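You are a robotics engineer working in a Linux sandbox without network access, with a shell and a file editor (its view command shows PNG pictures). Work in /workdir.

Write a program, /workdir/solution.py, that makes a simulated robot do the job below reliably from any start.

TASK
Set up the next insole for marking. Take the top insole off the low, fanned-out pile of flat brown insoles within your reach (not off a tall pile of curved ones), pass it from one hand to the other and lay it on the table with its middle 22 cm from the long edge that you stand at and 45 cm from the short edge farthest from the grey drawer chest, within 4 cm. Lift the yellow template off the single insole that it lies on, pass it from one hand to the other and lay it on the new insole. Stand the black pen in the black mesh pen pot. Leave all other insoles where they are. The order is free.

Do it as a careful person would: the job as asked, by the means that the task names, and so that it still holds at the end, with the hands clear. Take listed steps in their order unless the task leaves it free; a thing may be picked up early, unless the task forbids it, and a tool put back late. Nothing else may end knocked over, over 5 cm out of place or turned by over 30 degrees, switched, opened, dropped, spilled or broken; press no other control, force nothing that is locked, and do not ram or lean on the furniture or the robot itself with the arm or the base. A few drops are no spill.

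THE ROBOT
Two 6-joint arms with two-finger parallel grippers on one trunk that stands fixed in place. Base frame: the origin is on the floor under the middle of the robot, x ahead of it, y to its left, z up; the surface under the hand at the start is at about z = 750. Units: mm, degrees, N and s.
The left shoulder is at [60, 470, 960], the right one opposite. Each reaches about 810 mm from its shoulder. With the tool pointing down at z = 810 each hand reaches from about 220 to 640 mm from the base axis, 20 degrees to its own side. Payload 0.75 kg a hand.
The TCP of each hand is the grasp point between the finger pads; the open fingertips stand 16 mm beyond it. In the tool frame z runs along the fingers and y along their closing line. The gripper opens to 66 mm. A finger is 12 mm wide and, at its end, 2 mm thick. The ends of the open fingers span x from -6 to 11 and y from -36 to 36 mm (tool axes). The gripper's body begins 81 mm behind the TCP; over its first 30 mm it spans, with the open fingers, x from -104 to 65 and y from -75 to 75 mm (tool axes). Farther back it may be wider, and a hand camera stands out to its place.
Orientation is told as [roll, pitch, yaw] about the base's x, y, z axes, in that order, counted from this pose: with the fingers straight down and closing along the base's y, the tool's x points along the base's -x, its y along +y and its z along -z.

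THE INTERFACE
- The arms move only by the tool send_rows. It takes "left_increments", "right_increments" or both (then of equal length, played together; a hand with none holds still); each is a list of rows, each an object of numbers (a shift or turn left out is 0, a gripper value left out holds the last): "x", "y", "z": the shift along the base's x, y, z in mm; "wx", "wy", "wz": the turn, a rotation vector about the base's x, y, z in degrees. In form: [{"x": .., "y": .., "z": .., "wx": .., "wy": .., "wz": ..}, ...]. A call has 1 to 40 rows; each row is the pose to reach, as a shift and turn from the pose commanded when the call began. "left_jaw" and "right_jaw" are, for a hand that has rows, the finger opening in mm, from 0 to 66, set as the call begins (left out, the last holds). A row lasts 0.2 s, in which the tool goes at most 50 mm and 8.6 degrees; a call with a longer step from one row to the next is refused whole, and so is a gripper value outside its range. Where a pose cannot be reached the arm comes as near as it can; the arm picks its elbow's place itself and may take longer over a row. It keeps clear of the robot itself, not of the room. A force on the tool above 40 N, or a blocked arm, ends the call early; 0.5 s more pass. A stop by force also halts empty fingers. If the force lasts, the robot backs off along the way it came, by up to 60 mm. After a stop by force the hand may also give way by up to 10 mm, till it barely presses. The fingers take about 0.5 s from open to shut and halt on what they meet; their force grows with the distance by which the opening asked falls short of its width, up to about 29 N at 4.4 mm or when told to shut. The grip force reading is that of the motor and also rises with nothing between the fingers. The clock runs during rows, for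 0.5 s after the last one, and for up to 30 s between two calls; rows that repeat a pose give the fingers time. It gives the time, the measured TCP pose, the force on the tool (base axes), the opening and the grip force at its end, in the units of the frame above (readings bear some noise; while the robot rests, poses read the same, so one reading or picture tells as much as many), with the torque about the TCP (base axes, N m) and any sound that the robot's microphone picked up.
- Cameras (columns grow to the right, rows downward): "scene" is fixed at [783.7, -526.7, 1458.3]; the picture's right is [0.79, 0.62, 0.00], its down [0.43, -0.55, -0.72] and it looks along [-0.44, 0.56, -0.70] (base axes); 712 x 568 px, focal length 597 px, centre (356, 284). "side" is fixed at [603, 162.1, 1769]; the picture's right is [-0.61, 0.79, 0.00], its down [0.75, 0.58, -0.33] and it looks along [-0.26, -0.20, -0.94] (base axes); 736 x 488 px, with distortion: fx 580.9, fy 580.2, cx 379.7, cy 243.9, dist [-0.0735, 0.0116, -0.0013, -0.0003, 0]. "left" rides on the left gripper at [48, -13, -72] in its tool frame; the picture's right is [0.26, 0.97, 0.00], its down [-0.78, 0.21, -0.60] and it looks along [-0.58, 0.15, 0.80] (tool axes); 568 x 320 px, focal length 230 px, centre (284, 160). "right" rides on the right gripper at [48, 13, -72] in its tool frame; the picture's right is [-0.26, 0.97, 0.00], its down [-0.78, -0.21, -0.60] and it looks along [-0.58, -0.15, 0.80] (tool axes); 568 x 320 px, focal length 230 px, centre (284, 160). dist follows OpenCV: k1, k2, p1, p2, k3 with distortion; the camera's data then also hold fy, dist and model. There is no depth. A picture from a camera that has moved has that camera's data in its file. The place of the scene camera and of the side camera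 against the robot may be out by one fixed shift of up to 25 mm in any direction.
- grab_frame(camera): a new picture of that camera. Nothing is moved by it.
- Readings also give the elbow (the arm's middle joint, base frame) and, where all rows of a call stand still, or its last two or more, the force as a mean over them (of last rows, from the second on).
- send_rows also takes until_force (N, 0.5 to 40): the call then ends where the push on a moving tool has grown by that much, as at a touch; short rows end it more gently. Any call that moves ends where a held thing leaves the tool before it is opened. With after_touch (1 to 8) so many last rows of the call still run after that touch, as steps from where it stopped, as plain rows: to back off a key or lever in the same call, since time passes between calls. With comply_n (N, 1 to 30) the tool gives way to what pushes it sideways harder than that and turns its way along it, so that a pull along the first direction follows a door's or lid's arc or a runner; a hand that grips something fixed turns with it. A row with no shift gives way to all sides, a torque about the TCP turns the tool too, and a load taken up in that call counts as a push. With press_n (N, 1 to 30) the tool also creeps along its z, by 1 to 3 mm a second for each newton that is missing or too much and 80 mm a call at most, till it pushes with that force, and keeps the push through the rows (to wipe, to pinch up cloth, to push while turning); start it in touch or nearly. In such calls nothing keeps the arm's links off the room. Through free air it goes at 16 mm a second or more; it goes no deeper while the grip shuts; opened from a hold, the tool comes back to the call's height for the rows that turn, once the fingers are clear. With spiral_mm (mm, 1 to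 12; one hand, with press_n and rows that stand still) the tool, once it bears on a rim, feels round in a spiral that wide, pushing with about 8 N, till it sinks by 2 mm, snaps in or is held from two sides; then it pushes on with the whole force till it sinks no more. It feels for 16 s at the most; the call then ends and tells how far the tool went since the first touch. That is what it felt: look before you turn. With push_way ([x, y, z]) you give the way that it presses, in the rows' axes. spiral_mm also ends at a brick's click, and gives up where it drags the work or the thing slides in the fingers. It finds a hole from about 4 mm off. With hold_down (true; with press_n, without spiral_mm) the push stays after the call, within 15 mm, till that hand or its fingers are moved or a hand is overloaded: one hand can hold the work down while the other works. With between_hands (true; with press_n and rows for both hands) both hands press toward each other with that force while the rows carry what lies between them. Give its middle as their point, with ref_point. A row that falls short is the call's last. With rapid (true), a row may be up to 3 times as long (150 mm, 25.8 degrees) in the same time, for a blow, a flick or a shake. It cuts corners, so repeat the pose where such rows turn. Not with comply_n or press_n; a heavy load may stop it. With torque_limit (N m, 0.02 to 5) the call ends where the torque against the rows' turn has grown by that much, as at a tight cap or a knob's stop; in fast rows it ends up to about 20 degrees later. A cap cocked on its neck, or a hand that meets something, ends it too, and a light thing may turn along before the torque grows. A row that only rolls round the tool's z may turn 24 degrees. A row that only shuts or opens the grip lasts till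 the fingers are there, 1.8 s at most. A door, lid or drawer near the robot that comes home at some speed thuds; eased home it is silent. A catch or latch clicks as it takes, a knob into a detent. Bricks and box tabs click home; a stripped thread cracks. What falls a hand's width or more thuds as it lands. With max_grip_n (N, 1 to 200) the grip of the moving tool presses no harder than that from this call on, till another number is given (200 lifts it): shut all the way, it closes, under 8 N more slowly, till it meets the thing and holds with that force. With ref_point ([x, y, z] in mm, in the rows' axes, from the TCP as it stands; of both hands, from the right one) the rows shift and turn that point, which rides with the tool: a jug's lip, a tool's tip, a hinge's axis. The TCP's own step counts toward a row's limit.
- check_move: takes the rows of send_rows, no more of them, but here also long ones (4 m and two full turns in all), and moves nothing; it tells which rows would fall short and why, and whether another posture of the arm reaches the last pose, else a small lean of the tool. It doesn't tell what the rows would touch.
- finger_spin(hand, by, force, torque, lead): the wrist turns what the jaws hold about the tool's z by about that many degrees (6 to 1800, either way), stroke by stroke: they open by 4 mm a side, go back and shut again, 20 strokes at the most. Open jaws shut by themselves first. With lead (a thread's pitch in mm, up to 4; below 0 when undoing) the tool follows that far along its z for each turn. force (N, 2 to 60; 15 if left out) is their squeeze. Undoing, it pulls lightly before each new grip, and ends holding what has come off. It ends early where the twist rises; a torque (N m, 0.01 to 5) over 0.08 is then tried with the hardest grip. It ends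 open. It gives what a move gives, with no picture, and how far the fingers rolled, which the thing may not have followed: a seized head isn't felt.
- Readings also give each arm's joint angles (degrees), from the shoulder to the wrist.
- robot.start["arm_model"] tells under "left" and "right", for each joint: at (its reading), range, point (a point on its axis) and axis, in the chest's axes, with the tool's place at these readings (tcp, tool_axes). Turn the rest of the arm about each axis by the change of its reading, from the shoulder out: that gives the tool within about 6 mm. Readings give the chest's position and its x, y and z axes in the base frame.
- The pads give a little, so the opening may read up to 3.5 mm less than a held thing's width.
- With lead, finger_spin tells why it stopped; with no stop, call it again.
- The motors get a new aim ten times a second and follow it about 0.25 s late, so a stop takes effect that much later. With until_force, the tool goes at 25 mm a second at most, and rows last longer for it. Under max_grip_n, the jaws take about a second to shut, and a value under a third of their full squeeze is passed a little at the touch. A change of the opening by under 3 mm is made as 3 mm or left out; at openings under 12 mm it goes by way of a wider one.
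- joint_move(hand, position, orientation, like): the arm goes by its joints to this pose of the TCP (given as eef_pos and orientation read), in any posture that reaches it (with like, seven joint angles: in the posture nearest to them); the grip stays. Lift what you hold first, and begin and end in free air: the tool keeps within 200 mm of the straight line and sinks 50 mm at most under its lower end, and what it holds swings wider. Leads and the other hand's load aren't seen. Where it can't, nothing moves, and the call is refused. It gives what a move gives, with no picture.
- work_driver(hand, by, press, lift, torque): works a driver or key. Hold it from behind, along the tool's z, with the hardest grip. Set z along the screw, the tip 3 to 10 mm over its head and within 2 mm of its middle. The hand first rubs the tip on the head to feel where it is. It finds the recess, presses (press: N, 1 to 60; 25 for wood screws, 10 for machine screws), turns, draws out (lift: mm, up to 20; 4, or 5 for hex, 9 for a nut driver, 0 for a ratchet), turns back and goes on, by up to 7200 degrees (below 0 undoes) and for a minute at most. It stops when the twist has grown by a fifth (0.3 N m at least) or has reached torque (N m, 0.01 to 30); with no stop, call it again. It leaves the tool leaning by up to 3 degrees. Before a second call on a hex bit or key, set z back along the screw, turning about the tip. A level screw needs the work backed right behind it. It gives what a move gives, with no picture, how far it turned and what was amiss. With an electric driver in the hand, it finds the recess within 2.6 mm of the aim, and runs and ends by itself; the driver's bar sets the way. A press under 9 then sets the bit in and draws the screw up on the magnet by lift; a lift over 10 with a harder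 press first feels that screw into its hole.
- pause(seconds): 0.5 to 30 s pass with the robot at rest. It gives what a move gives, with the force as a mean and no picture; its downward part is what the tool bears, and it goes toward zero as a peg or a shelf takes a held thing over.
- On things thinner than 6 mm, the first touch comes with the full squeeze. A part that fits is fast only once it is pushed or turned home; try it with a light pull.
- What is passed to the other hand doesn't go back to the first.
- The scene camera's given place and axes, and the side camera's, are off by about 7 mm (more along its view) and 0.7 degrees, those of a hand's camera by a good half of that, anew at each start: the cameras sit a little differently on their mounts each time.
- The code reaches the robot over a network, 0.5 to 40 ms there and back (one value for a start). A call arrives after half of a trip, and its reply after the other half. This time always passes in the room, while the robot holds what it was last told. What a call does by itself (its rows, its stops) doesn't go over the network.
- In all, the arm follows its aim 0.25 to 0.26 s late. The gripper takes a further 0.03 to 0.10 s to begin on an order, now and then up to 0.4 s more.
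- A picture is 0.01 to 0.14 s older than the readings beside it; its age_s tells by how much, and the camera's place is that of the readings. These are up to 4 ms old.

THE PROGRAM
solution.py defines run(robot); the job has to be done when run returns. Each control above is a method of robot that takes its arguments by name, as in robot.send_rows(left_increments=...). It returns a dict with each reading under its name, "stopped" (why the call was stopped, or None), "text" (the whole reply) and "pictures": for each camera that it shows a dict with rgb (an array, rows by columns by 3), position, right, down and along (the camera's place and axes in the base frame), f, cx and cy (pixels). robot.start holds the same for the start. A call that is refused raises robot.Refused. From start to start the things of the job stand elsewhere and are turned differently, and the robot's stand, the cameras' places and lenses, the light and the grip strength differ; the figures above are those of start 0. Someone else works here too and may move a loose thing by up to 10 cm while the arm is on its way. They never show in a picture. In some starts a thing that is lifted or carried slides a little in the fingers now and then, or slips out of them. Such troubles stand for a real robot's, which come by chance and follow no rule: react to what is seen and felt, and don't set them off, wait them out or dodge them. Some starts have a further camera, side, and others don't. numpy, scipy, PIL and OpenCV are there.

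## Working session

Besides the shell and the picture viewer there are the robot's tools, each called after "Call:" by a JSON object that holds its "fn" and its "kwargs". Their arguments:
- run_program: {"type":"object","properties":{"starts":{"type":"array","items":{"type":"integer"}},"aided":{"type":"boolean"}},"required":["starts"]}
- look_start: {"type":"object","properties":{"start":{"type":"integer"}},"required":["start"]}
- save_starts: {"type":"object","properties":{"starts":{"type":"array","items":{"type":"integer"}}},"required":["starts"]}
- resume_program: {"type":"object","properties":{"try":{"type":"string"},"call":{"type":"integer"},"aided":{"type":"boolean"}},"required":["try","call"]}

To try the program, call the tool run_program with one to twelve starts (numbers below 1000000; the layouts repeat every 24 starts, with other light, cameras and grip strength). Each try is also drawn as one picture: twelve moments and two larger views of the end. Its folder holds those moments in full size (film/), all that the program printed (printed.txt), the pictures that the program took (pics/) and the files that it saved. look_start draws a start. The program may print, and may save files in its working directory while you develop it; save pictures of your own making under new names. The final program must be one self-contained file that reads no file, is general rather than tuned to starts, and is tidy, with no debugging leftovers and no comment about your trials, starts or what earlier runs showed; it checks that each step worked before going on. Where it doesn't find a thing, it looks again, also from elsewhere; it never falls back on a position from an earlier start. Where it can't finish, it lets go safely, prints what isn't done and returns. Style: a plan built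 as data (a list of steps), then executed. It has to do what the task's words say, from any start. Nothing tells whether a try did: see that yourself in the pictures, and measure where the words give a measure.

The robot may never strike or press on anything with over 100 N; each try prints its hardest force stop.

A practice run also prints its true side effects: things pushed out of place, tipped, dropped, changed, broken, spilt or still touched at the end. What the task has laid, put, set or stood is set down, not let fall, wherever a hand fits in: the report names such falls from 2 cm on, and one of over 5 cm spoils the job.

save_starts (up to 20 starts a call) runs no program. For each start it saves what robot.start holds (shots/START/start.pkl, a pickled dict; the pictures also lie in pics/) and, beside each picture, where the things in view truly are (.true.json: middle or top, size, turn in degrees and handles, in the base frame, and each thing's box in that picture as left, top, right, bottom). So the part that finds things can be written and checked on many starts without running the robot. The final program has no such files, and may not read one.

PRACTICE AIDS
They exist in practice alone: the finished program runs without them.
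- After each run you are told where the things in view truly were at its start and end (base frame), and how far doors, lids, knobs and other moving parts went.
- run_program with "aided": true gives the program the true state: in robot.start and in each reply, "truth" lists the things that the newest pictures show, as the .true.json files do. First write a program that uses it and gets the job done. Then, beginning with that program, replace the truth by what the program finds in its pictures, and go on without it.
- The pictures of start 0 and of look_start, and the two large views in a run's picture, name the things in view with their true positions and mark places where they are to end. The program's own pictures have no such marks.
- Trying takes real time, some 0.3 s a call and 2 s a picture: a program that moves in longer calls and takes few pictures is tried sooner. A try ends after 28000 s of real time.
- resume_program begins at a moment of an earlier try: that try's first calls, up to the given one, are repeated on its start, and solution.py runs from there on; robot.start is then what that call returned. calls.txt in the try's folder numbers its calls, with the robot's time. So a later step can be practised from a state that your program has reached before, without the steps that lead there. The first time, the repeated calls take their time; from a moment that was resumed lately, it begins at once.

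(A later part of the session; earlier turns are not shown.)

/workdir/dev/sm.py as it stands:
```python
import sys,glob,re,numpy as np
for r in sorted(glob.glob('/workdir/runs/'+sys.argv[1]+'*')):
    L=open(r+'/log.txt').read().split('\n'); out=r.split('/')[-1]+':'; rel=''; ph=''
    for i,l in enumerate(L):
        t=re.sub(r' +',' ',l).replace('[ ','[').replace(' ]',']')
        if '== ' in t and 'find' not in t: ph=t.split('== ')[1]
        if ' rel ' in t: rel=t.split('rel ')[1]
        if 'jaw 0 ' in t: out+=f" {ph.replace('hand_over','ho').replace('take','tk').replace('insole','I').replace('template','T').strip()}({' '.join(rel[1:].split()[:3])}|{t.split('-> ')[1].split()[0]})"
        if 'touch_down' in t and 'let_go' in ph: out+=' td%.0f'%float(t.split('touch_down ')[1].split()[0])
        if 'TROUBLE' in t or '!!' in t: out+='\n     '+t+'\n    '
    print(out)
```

Call:
{"fn": "run_program", "kwargs": {"starts": [42,30,37,38,43,44,45,36], "aided": true}}

```text
start 42: the program ran to its end; ended at 253 s after 167 calls; force stops 0; side effects: none; picture: runs/019_start42/film.png
truly, at the start (base frame, mm): right insole middle [560.0, 261.0, 796.0], turned 0.0 degrees; table marking spot top [650.0, -20.0, 750.0], turned -90.0 degrees; left marking template middle [465.0, 125.0, 759.0], turned -5.0 degrees; pen middle [474.0, -92.0, 755.0], turned -63.0 degrees; pen pot middle [752.0, -224.0, 799.0], turned 128.0 degrees
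truly, at the end (base frame, mm): right insole middle [612.0, -52.0, 756.0], turned 10.0 degrees; table marking spot top [650.0, -20.0, 750.0], turned -90.0 degrees; left marking template middle [617.0, -47.0, 761.0], turned 9.0 degrees; pen middle [760.0, -222.0, 816.0], turned 2.0 degrees; pen pot middle [752.0, -224.0, 799.0], turned 128.0 degrees; left insole middle [560.0, 268.0, 790.0], turned -1.0 degrees; left insole middle [560.0, 270.0, 784.0], turned 0.0 degrees; left insole middle [560.0, 276.0, 779.0], turned 0.0 degrees; left insole middle [560.0, 283.0, 773.0], turned 0.0 degrees; left insole middle [560.0, 290.0, 767.0], turned 0.0 degrees; left insole middle [560.0, 297.0, 761.0], turned 0.0 degrees; left insole middle [560.0, 304.0, 756.0], turned 0.0 degrees; left insole middle [501.0, 141.0, 755.0], turned -1.0 degrees
All done.
calls 167 pics 53 t 253.5

start 30: the program ran to its end; ended at 247 s after 166 calls; force stops 0; side effects: none; picture: runs/019_start30/film.png
truly, at the start (base frame, mm): right insole middle [460.0, 261.0, 796.0], turned 0.0 degrees; table marking spot top [550.0, -20.0, 750.0], turned -90.0 degrees; left marking template middle [365.0, 125.0, 759.0], turned -5.0 degrees; pen middle [374.0, -92.0, 755.0], turned -63.0 degrees; pen pot middle [566.0, -165.0, 799.0], turned -8.0 degrees; left insole middle [401.0, 147.0, 755.0], turned -3.0 degrees; left insole middle [460.0, 264.0, 790.0], turned 0.0 degrees; left insole middle [460.0, 269.0, 784.0], turned 0.0 degrees; left insole middle [460.0, 276.0, 778.0], turned 0.0 degrees; left insole middle [460.0, 283.0, 773.0], turned 0.0 degrees; left insole middle [460.0, 290.0, 767.0], turned 0.0 degrees; left insole middle [460.0, 297.0, 761.0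], turned 0.0 degrees; left insole middle [460.0, 304.0, 756.0], turned 0.0 degrees
truly, at the end (base frame, mm): right insole middle [526.0, -42.0, 756.0], turned 8.0 degrees; table marking spot top [550.0, -20.0, 750.0], turned -90.0 degrees; left marking template middle [530.0, -38.0, 760.0], turned 8.0 degrees; pen middle [574.0, -165.0, 815.0], turned -8.0 degrees; pen pot middle [566.0, -165.0, 799.0], turned -8.0 degrees; left insole middle [460.0, 266.0, 790.0], turned 0.0 degrees; left insole middle [460.0, 270.0, 784.0], turned 0.0 degrees; left insole middle [460.0, 276.0, 779.0], turned 0.0 degrees; left insole middle [460.0, 283.0, 773.0], turned 0.0 degrees; left insole middle [460.0, 290.0, 767.0], turned 0.0 degrees; left insole middle [460.0, 297.0, 761.0], turned 0.0 degrees; left insole middle [460.0, 304.0, 756.0], turned 0.0 degrees; left insole middle [401.0, 141.0, 755.0], turned -1.0 degrees
All done.
calls 166 pics 53 t 247.2

start 37: the program ran to its end; ended at 252 s after 169 calls; force stops 0; side effects: none; picture: runs/019_start37/film.png
truly, at the start (base frame, mm): right insole middle [410.0, 261.0, 796.0], turned 0.0 degrees; table marking spot top [500.0, -20.0, 750.0], turned -90.0 degrees; left marking template middle [315.0, 125.0, 759.0], turned -5.0 degrees; pen middle [324.0, -92.0, 755.0], turned -63.0 degrees; pen pot middle [490.0, -174.0, 799.0], turned -145.0 degrees; left insole middle [351.0, 147.0, 755.0], turned -3.0 degrees; left insole middle [410.0, 264.0, 790.0], turned 0.0 degrees; left insole middle [410.0, 269.0, 784.0], turned 0.0 degrees; left insole middle [410.0, 276.0, 778.0], turned 0.0 degrees; left insole middle [410.0, 283.0, 773.0], turned 0.0 degrees; left insole middle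 [410.0, 290.0, 767.0], turned 0.0 degrees; left insole middle [410.0, 297.0, 761.0], turned 0.0 degrees; left insole middle [410.0, 304.0, 756.0], turned 0.0 degrees
truly, at the end (base frame, mm): right insole middle [478.0, -51.0, 756.0], turned 10.0 degrees; table marking spot top [500.0, -20.0, 750.0], turned -90.0 degrees; left marking template middle [486.0, -45.0, 761.0], turned 9.0 degrees; pen middle [498.0, -171.0, 816.0], turned -16.0 degrees; pen pot middle [490.0, -174.0, 799.0], turned -145.0 degrees; left insole middle [410.0, 268.0, 790.0], turned -1.0 degrees; left insole middle [410.0, 271.0, 784.0], turned 0.0 degrees; left insole middle [410.0, 277.0, 779.0], turned 0.0 degrees; left insole middle [410.0, 284.0, 773.0], turned 0.0 degrees; left insole middle [410.0, 290.0, 767.0], turned 0.0 degrees; left insole middle [410.0, 297.0, 761.0], turned 0.0 degrees; left insole middle [410.0, 304.0, 756.0], turned 0.0 degrees; left insole middle [350.0, 140.0, 755.0], turned -2.0 degrees
All done.
calls 169 pics 53 t 252.1

start 38: the program ran to its end; ended at 253 s after 170 calls; force stops 0; side effects: none; picture: runs/019_start38/film.png
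truly, at the start (base frame, mm): right insole middle [560.0, 261.0, 796.0], turned 0.0 degrees; table marking spot top [650.0, -20.0, 750.0], turned -90.0 degrees; left marking template middle [465.0, 125.0, 759.0], turned -5.0 degrees; pen middle [474.0, -92.0, 755.0], turned -63.0 degrees; pen pot middle [597.0, -224.0, 799.0], turned -122.0 degrees
truly, at the end (base frame, mm): right insole middle [617.0, -47.0, 756.0], turned 9.0 degrees; table marking spot top [650.0, -20.0, 750.0], turned -90.0 degrees; left marking template middle [623.0, -45.0, 761.0], turned 8.0 degrees; pen middle [605.0, -224.0, 816.0], turned -11.0 degrees; pen pot middle [597.0, -224.0, 799.0], turned -122.0 degrees; left insole middle [560.0, 266.0, 790.0], turned -1.0 degrees; left insole middle [560.0, 270.0, 784.0], turned 0.0 degrees; left insole middle [560.0, 276.0, 779.0], turned 0.0 degrees; left insole middle [560.0, 283.0, 773.0], turned 0.0 degrees; left insole middle [560.0, 290.0, 767.0], turned 0.0 degrees; left insole middle [560.0, 297.0, 761.0], turned 0.0 degrees; left insole middle [560.0, 304.0, 756.0], turned 0.0 degrees; left insole middle [501.0, 141.0, 755.0], turned -2.0 degrees
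All done.
calls 170 pics 54 t 253.4

start 43: the program ran to its end; ended at 255 s after 169 calls; force stops 0; side effects: none; picture: runs/019_start43/film.png
truly, at the start (base frame, mm): right insole middle [560.0, 211.0, 796.0], turned 0.0 degrees; table marking spot top [650.0, -70.0, 750.0], turned -90.0 degrees; left marking template middle [465.0, 75.0, 759.0], turned -5.0 degrees; pen middle [474.0, -142.0, 755.0], turned -63.0 degrees; pen pot middle [662.0, -287.0, 799.0], turned 73.0 degrees; left insole middle [501.0, 97.0, 755.0], turned -3.0 degrees; left insole middle [560.0, 214.0, 790.0], turned 0.0 degrees; left insole middle [560.0, 219.0, 784.0], turned 0.0 degrees; left insole middle [560.0, 226.0, 778.0], turned 0.0 degrees; left insole middle [560.0, 233.0, 773.0], turned 0.0 degrees; left insole middle [560.0, 240.0, 767.0], turned 0.0 degrees; left insole middle [560.0, 247.0, 761.0], turned 0.0 degrees; left insole middle [560.0, 254.0, 756.0], turned 0.0 degrees
truly, at the end (base frame, mm): right insole middle [616.0, -104.0, 756.0], turned 9.0 degrees; table marking spot top [650.0, -70.0, 750.0], turned -90.0 degrees; left marking template middle [620.0, -99.0, 760.0], turned 8.0 degrees; pen middle [670.0, -288.0, 816.0], turned -2.0 degrees; pen pot middle [662.0, -287.0, 799.0], turned 73.0 degrees; left insole middle [560.0, 217.0, 790.0], turned 0.0 degrees; left insole middle [560.0, 220.0, 784.0], turned 0.0 degrees; left insole middle [560.0, 227.0, 779.0], turned 0.0 degrees; left insole middle [560.0, 234.0, 773.0], turned 0.0 degrees; left insole middle [560.0, 240.0, 767.0], turned 0.0 degrees; left insole middle [560.0, 247.0, 761.0], turned 0.0 degrees; left insole middle [560.0, 254.0, 756.0], turned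 0.0 degrees; left insole middle [501.0, 90.0, 755.0], turned -2.0 degrees
All done.
calls 169 pics 53 t 255.4

start 44: the program ran to its end; ended at 248 s after 166 calls; force stops 0; side effects: none; picture: runs/019_start44/film.png
truly, at the start (base frame, mm): right insole middle [410.0, 211.0, 796.0], turned 0.0 degrees; table marking spot top [500.0, -70.0, 750.0], turned -90.0 degrees; left marking template middle [315.0, 75.0, 759.0], turned -5.0 degrees; pen middle [324.0, -142.0, 755.0], turned -63.0 degrees; pen pot middle [445.0, -288.0, 799.0], turned -123.0 degrees; left insole middle [351.0, 97.0, 755.0], turned -3.0 degrees; left insole middle [410.0, 214.0, 790.0], turned 0.0 degrees; left insole middle [410.0, 219.0, 784.0], turned 0.0 degrees; left insole middle [410.0, 226.0, 778.0], turned 0.0 degrees; left insole middle [410.0, 233.0, 773.0], turned 0.0 degrees; left insole middle [410.0, 240.0, 767.0], turned 0.0 degrees; left insole middle [410.0, 247.0, 761.0], turned 0.0 degrees; left insole middle [410.0, 254.0, 756.0], turned 0.0 degrees; wedge insole middle [687.0, -38.0, 812.0], turned -102.0 degrees; wedge insole middle [700.0, -41.0, 835.0], turned -103.0 degrees; wedge insole middle [694.0, -36.0, 820.0], turned -101.0 degrees
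truly, at the end (base frame, mm): right insole middle [470.0, -100.0, 756.0], turned 10.0 degrees; table marking spot top [500.0, -70.0, 750.0], turned -90.0 degrees; left marking template middle [471.0, -93.0, 760.0], turned 9.0 degrees; pen middle [465.0, -294.0, 824.0], turned -8.0 degrees; pen pot middle [445.0, -288.0, 799.0], turned -123.0 degrees; left insole middle [411.0, 216.0, 790.0], turned 0.0 degrees; left insole middle [410.0, 220.0, 784.0], turned 0.0 degrees; left insole middle [410.0, 227.0, 779.0], turned 0.0 degrees; left insole middle [410.0, 233.0, 773.0], turned 0.0 degrees; left insole middle [410.0, 240.0, 767.0], turned 0.0 degrees; left insole middle [410.0, 247.0, 761.0], turned 0.0 degrees; left insole middle [410.0, 254.0, 756.0], turned 0.0 degrees; left insole middle [350.0, 90.0, 755.0], turned -2.0 degrees
All done.
calls 166 pics 52 t 248.0

start 45: the program ran to its end; ended at 269 s after 179 calls; force stops 0; side effects: none; picture: runs/019_start45/film.png
truly, at the start (base frame, mm): right insole middle [510.0, 311.0, 796.0], turned 0.0 degrees; table marking spot top [600.0, 30.0, 750.0], turned -90.0 degrees; left marking template middle [415.0, 175.0, 759.0], turned -5.0 degrees; pen middle [424.0, -42.0, 755.0], turned -63.0 degrees; pen pot middle [543.0, -199.0, 799.0], turned -131.0 degrees
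truly, at the end (base frame, mm): right insole middle [578.0, 15.0, 756.0], turned 13.0 degrees; table marking spot top [600.0, 30.0, 750.0], turned -90.0 degrees; left marking template middle [578.0, 18.0, 760.0], turned 11.0 degrees; pen middle [551.0, -200.0, 816.0], turned -26.0 degrees; pen pot middle [543.0, -199.0, 799.0], turned -131.0 degrees; left insole middle [510.0, 317.0, 790.0], turned 0.0 degrees; left insole middle [510.0, 320.0, 784.0], turned 0.0 degrees; left insole middle [510.0, 327.0, 779.0], turned 0.0 degrees; left insole middle [510.0, 334.0, 773.0], turned 0.0 degrees; left insole middle [510.0, 340.0, 767.0], turned 0.0 degrees; left insole middle [510.0, 347.0, 761.0], turned 0.0 degrees; left insole middle [510.0, 354.0, 756.0], turned 0.0 degrees; left insole middle [452.0, 190.0, 755.0], turned -1.0 degrees
All done.
calls 179 pics 57 t 269.2

start 36: the program ran to its end; ended at 247 s after 168 calls; force stops 0; side effects: none; picture: runs/019_start36/film.png
truly, at the start (base frame, mm): right insole middle [510.0, 211.0, 796.0], turned 0.0 degrees; table marking spot top [600.0, -70.0, 750.0], turned -90.0 degrees; left marking template middle [415.0, 75.0, 759.0], turned -5.0 degrees; pen middle [424.0, -142.0, 755.0], turned -63.0 degrees; pen pot middle [680.0, -278.0, 799.0], turned 41.0 degrees; left insole middle [451.0, 97.0, 755.0], turned -3.0 degrees; left insole middle [510.0, 214.0, 790.0], turned 0.0 degrees; left insole middle [510.0, 219.0, 784.0], turned 0.0 degrees; left insole middle [510.0, 226.0, 778.0], turned 0.0 degrees; left insole middle [510.0, 233.0, 773.0], turned 0.0 degrees; left insole middle [510.0, 240.0, 767.0], turned 0.0 degrees; left insole middle [510.0, 247.0, 761.0],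 turned 0.0 degrees; left insole middle [510.0, 254.0, 756.0], turned 0.0 degrees
truly, at the end (base frame, mm): right insole middle [572.0, -109.0, 756.0], turned 11.0 degrees; table marking spot top [600.0, -70.0, 750.0], turned -90.0 degrees; left marking template middle [578.0, -103.0, 761.0], turned 9.0 degrees; pen middle [686.0, -284.0, 816.0], turned -17.0 degrees; pen pot middle [680.0, -278.0, 799.0], turned 41.0 degrees; left insole middle [509.0, 217.0, 790.0], turned -2.0 degrees; left insole middle [510.0, 220.0, 784.0], turned 0.0 degrees; left insole middle [510.0, 227.0, 779.0], turned 0.0 degrees; left insole middle [510.0, 234.0, 773.0], turned 0.0 degrees; left insole middle [510.0, 240.0, 767.0], turned 0.0 degrees; left insole middle [510.0, 247.0, 761.0], turned 0.0 degrees; left insole middle [510.0, 254.0, 756.0], turned 0.0 degrees; left insole middle [451.0, 97.0, 755.0], turned -3.0 degrees
All done.
calls 168 pics 52 t 246.7
```

```bash
cd /workdir/dev; python3 sm.py 019; grep -h "truth" ../runs/019_start45/log.txt | cut -c1-150 | head -30
```

```text
019_start30: tk_pen(-53.5 1.2 15.1|8.2) td15 tk I(-47.5 -1.7 -0.1|40.7) ho I(-98.8 -1.6 -2.4|35.9) td5 tk T(-21.8 1.6 7.1|34.2) ho T(-90. 0.8 0.3|38.9) td6
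019_start36: tk_pen(-53.3 3.4 12.8|8.0) td12 tk I(-47.9 -1.8 -0.6|42.2) ho I(-95.5 -0.5 -2.2|36.5) td8 tk T(-21.5 1. 7.7|34.2) ho T(-88.3 -0.3 -0.1|38.8) td8
019_start37: tk_pen(-51.2 2.4 13.7|8.1) td19 tk I(-46.6 -2. -0.7|39.4) ho I(-98.1 -0.2 -2.8|35.4) td4 tk T(-21.2 1.2 6.8|34.3) ho T(-90.6 2. 0.5|38.9) td10
019_start38: tk_pen(-51.7 1. 12.2|8.2) td16 tk I(-49.7 -2.7 1.2|39.7) ho I(-101.3 -3.1 -4.|35.9) td4 tk T(-21.8 2. 6.9|34.4) ho T(-88.3 0.9 0.2|39.0) td7
019_start42: tk_pen(-50.7 -0.1 14.5|8.4) td9 tk I(-48. -1.2 -0.3|44.4) ho I(-98. -2.9 -2.7|37.7) td0 tk T(-22.5 0.8 7.4|34.3) ho T(-89.1 -0.1 0.6|39.1) td7
019_start43: tk_pen(-52.7 2.8 11.7|8.1) td15 tk I(-49.9 -2.4 -0.7|41.3) ho I(-101. 1.6 -2.3|35.4) td2 tk T(-22.7 2. 6.8|34.2) ho T(-88.9 0.1 0.|38.9) td7
019_start44: tk_pen(-52.5 -1.1 13.7|8.1) td15 tk I(-46.5 -2.3 -0.5|41.2) ho I(-101.7 -1.4 -4.|35.4) td4 tk T(-20.5 2.6 6.9|34.5) ho T(-89.2 0.1 -0.2|38.9) td10
019_start45: tk_pen(-51.8 -0.9 18.2|8.3) td12 tk I(-49.5 -2.5 -0.4|42.1) ho I(-99. -2.5 -1.2|36.9) td7 tk T(-20.4 1.8 6.9|34.6) ho T(-90.8 1.5 -1.4|38.7) td12
[3 t=7]   truth ins(510,311,796 y0 t0) tem(415,175,759 y-5 t3) pen(424,-42,755 y-63 t0) pot(543,-199,799 y-131 t0)
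[29 t=47]   truth ins(510,311,796 y0 t0) tem(415,175,759 y-5 t3) pen(393,-166,974 y-8 t57) pot(543,-199,799 y-131 t0)
[32 t=51]   truth ins(510,311,796 y0 t0) tem(415,175,759 y-5 t3) pen(549,-193,947 y-13 t84) pot(543,-199,799 y-131 t0)
[44 t=73]   truth ins(510,311,796 y0 t0) tem(415,175,759 y-5 t3) pen(551,-200,816 y-26 t58) pot(543,-199,799 y-131 t0)
[84 t=125]   truth ins(511,309,822 y0 t0) tem(415,175,759 y-5 t3) pen(551,-200,816 y-26 t58) pot(543,-199,799 y-131 t0)
[88 t=131]   truth ins(432,86,817 y20 t0) tem(415,175,759 y-5 t3) pen(551,-200,816 y-26 t58) pot(543,-199,799 y-131 t0)
[91 t=136]   truth ins(431,87,816 y20 t0) tem(415,175,759 y-5 t3) pen(551,-200,816 y-26 t58) pot(543,-199,799 y-131 t0)
[93 t=138]   truth ins(431,87,815 y20 t0) tem(415,175,759 y-5 t3) pen(551,-200,816 y-26 t58) pot(543,-199,799 y-131 t0)
[101 t=152]   truth ins(433,87,812 y19 t5) tem(415,175,759 y-5 t3) pen(551,-200,816 y-26 t58) pot(543,-199,799 y-131 t0)
[105 t=158]   truth ins(571,15,775 y6 t2) tem(415,175,759 y-5 t3) pen(551,-200,816 y-26 t58) pot(543,-199,799 y-131 t0)
[115 t=175]   truth ins(577,16,756 y9 t0) tem(415,175,759 y-5 t3) pen(551,-200,816 y-26 t58) pot(543,-199,799 y-131 t0)
[138 t=203]   truth ins(577,16,756 y9 t0) tem(416,174,757 y-5 t3) pen(551,-200,816 y-26 t58) pot(543,-199,799 y-131 t0)
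[141 t=208]   truth ins(577,16,756 y9 t0) tem(418,171,782 y-6 t3) pen(551,-200,816 y-26 t58) pot(543,-199,799 y-131 t0)
[145 t=214]   truth ins(577,16,756 y9 t0) tem(427,83,821 y20 t1) pen(551,-200,816 y-26 t58) pot(543,-199,799 y-131 t0)
[148 t=220]   truth ins(577,16,756 y9 t0) tem(427,84,820 y20 t1) pen(551,-200,816 y-26 t58) pot(543,-199,799 y-131 t0)
[150 t=221]   truth ins(577,16,756 y9 t0) tem(427,84,819 y20 t1) pen(551,-200,816 y-26 t58) pot(543,-199,799 y-131 t0)
[152 t=223]   truth ins(577,16,756 y9 t0) tem(426,84,819 y20 t1) pen(551,-200,816 y-26 t58) pot(543,-199,799 y-131 t0)
[158 t=235]   truth ins(577,16,756 y9 t0) tem(427,85,816 y20 t2) pen(551,-200,816 y-26 t58) pot(543,-199,799 y-131 t0)
[161 t=239]   truth ins(577,16,756 y9 t0) tem(573,21,811 y10 t0) pen(551,-200,816 y-26 t58) pot(543,-199,799 y-131 t0)
[163 t=241]   truth ins(577,16,756 y9 t0) tem(575,17,789 y9 t1) pen(551,-200,816 y-26 t58) pot(543,-199,799 y-131 t0)
[175 t=260]   truth ins(578,15,756 y13 t0) tem(578,18,760 y11 t3) pen(551,-200,816 y-26 t58) pot(543,-199,799 y-131 t0)
```

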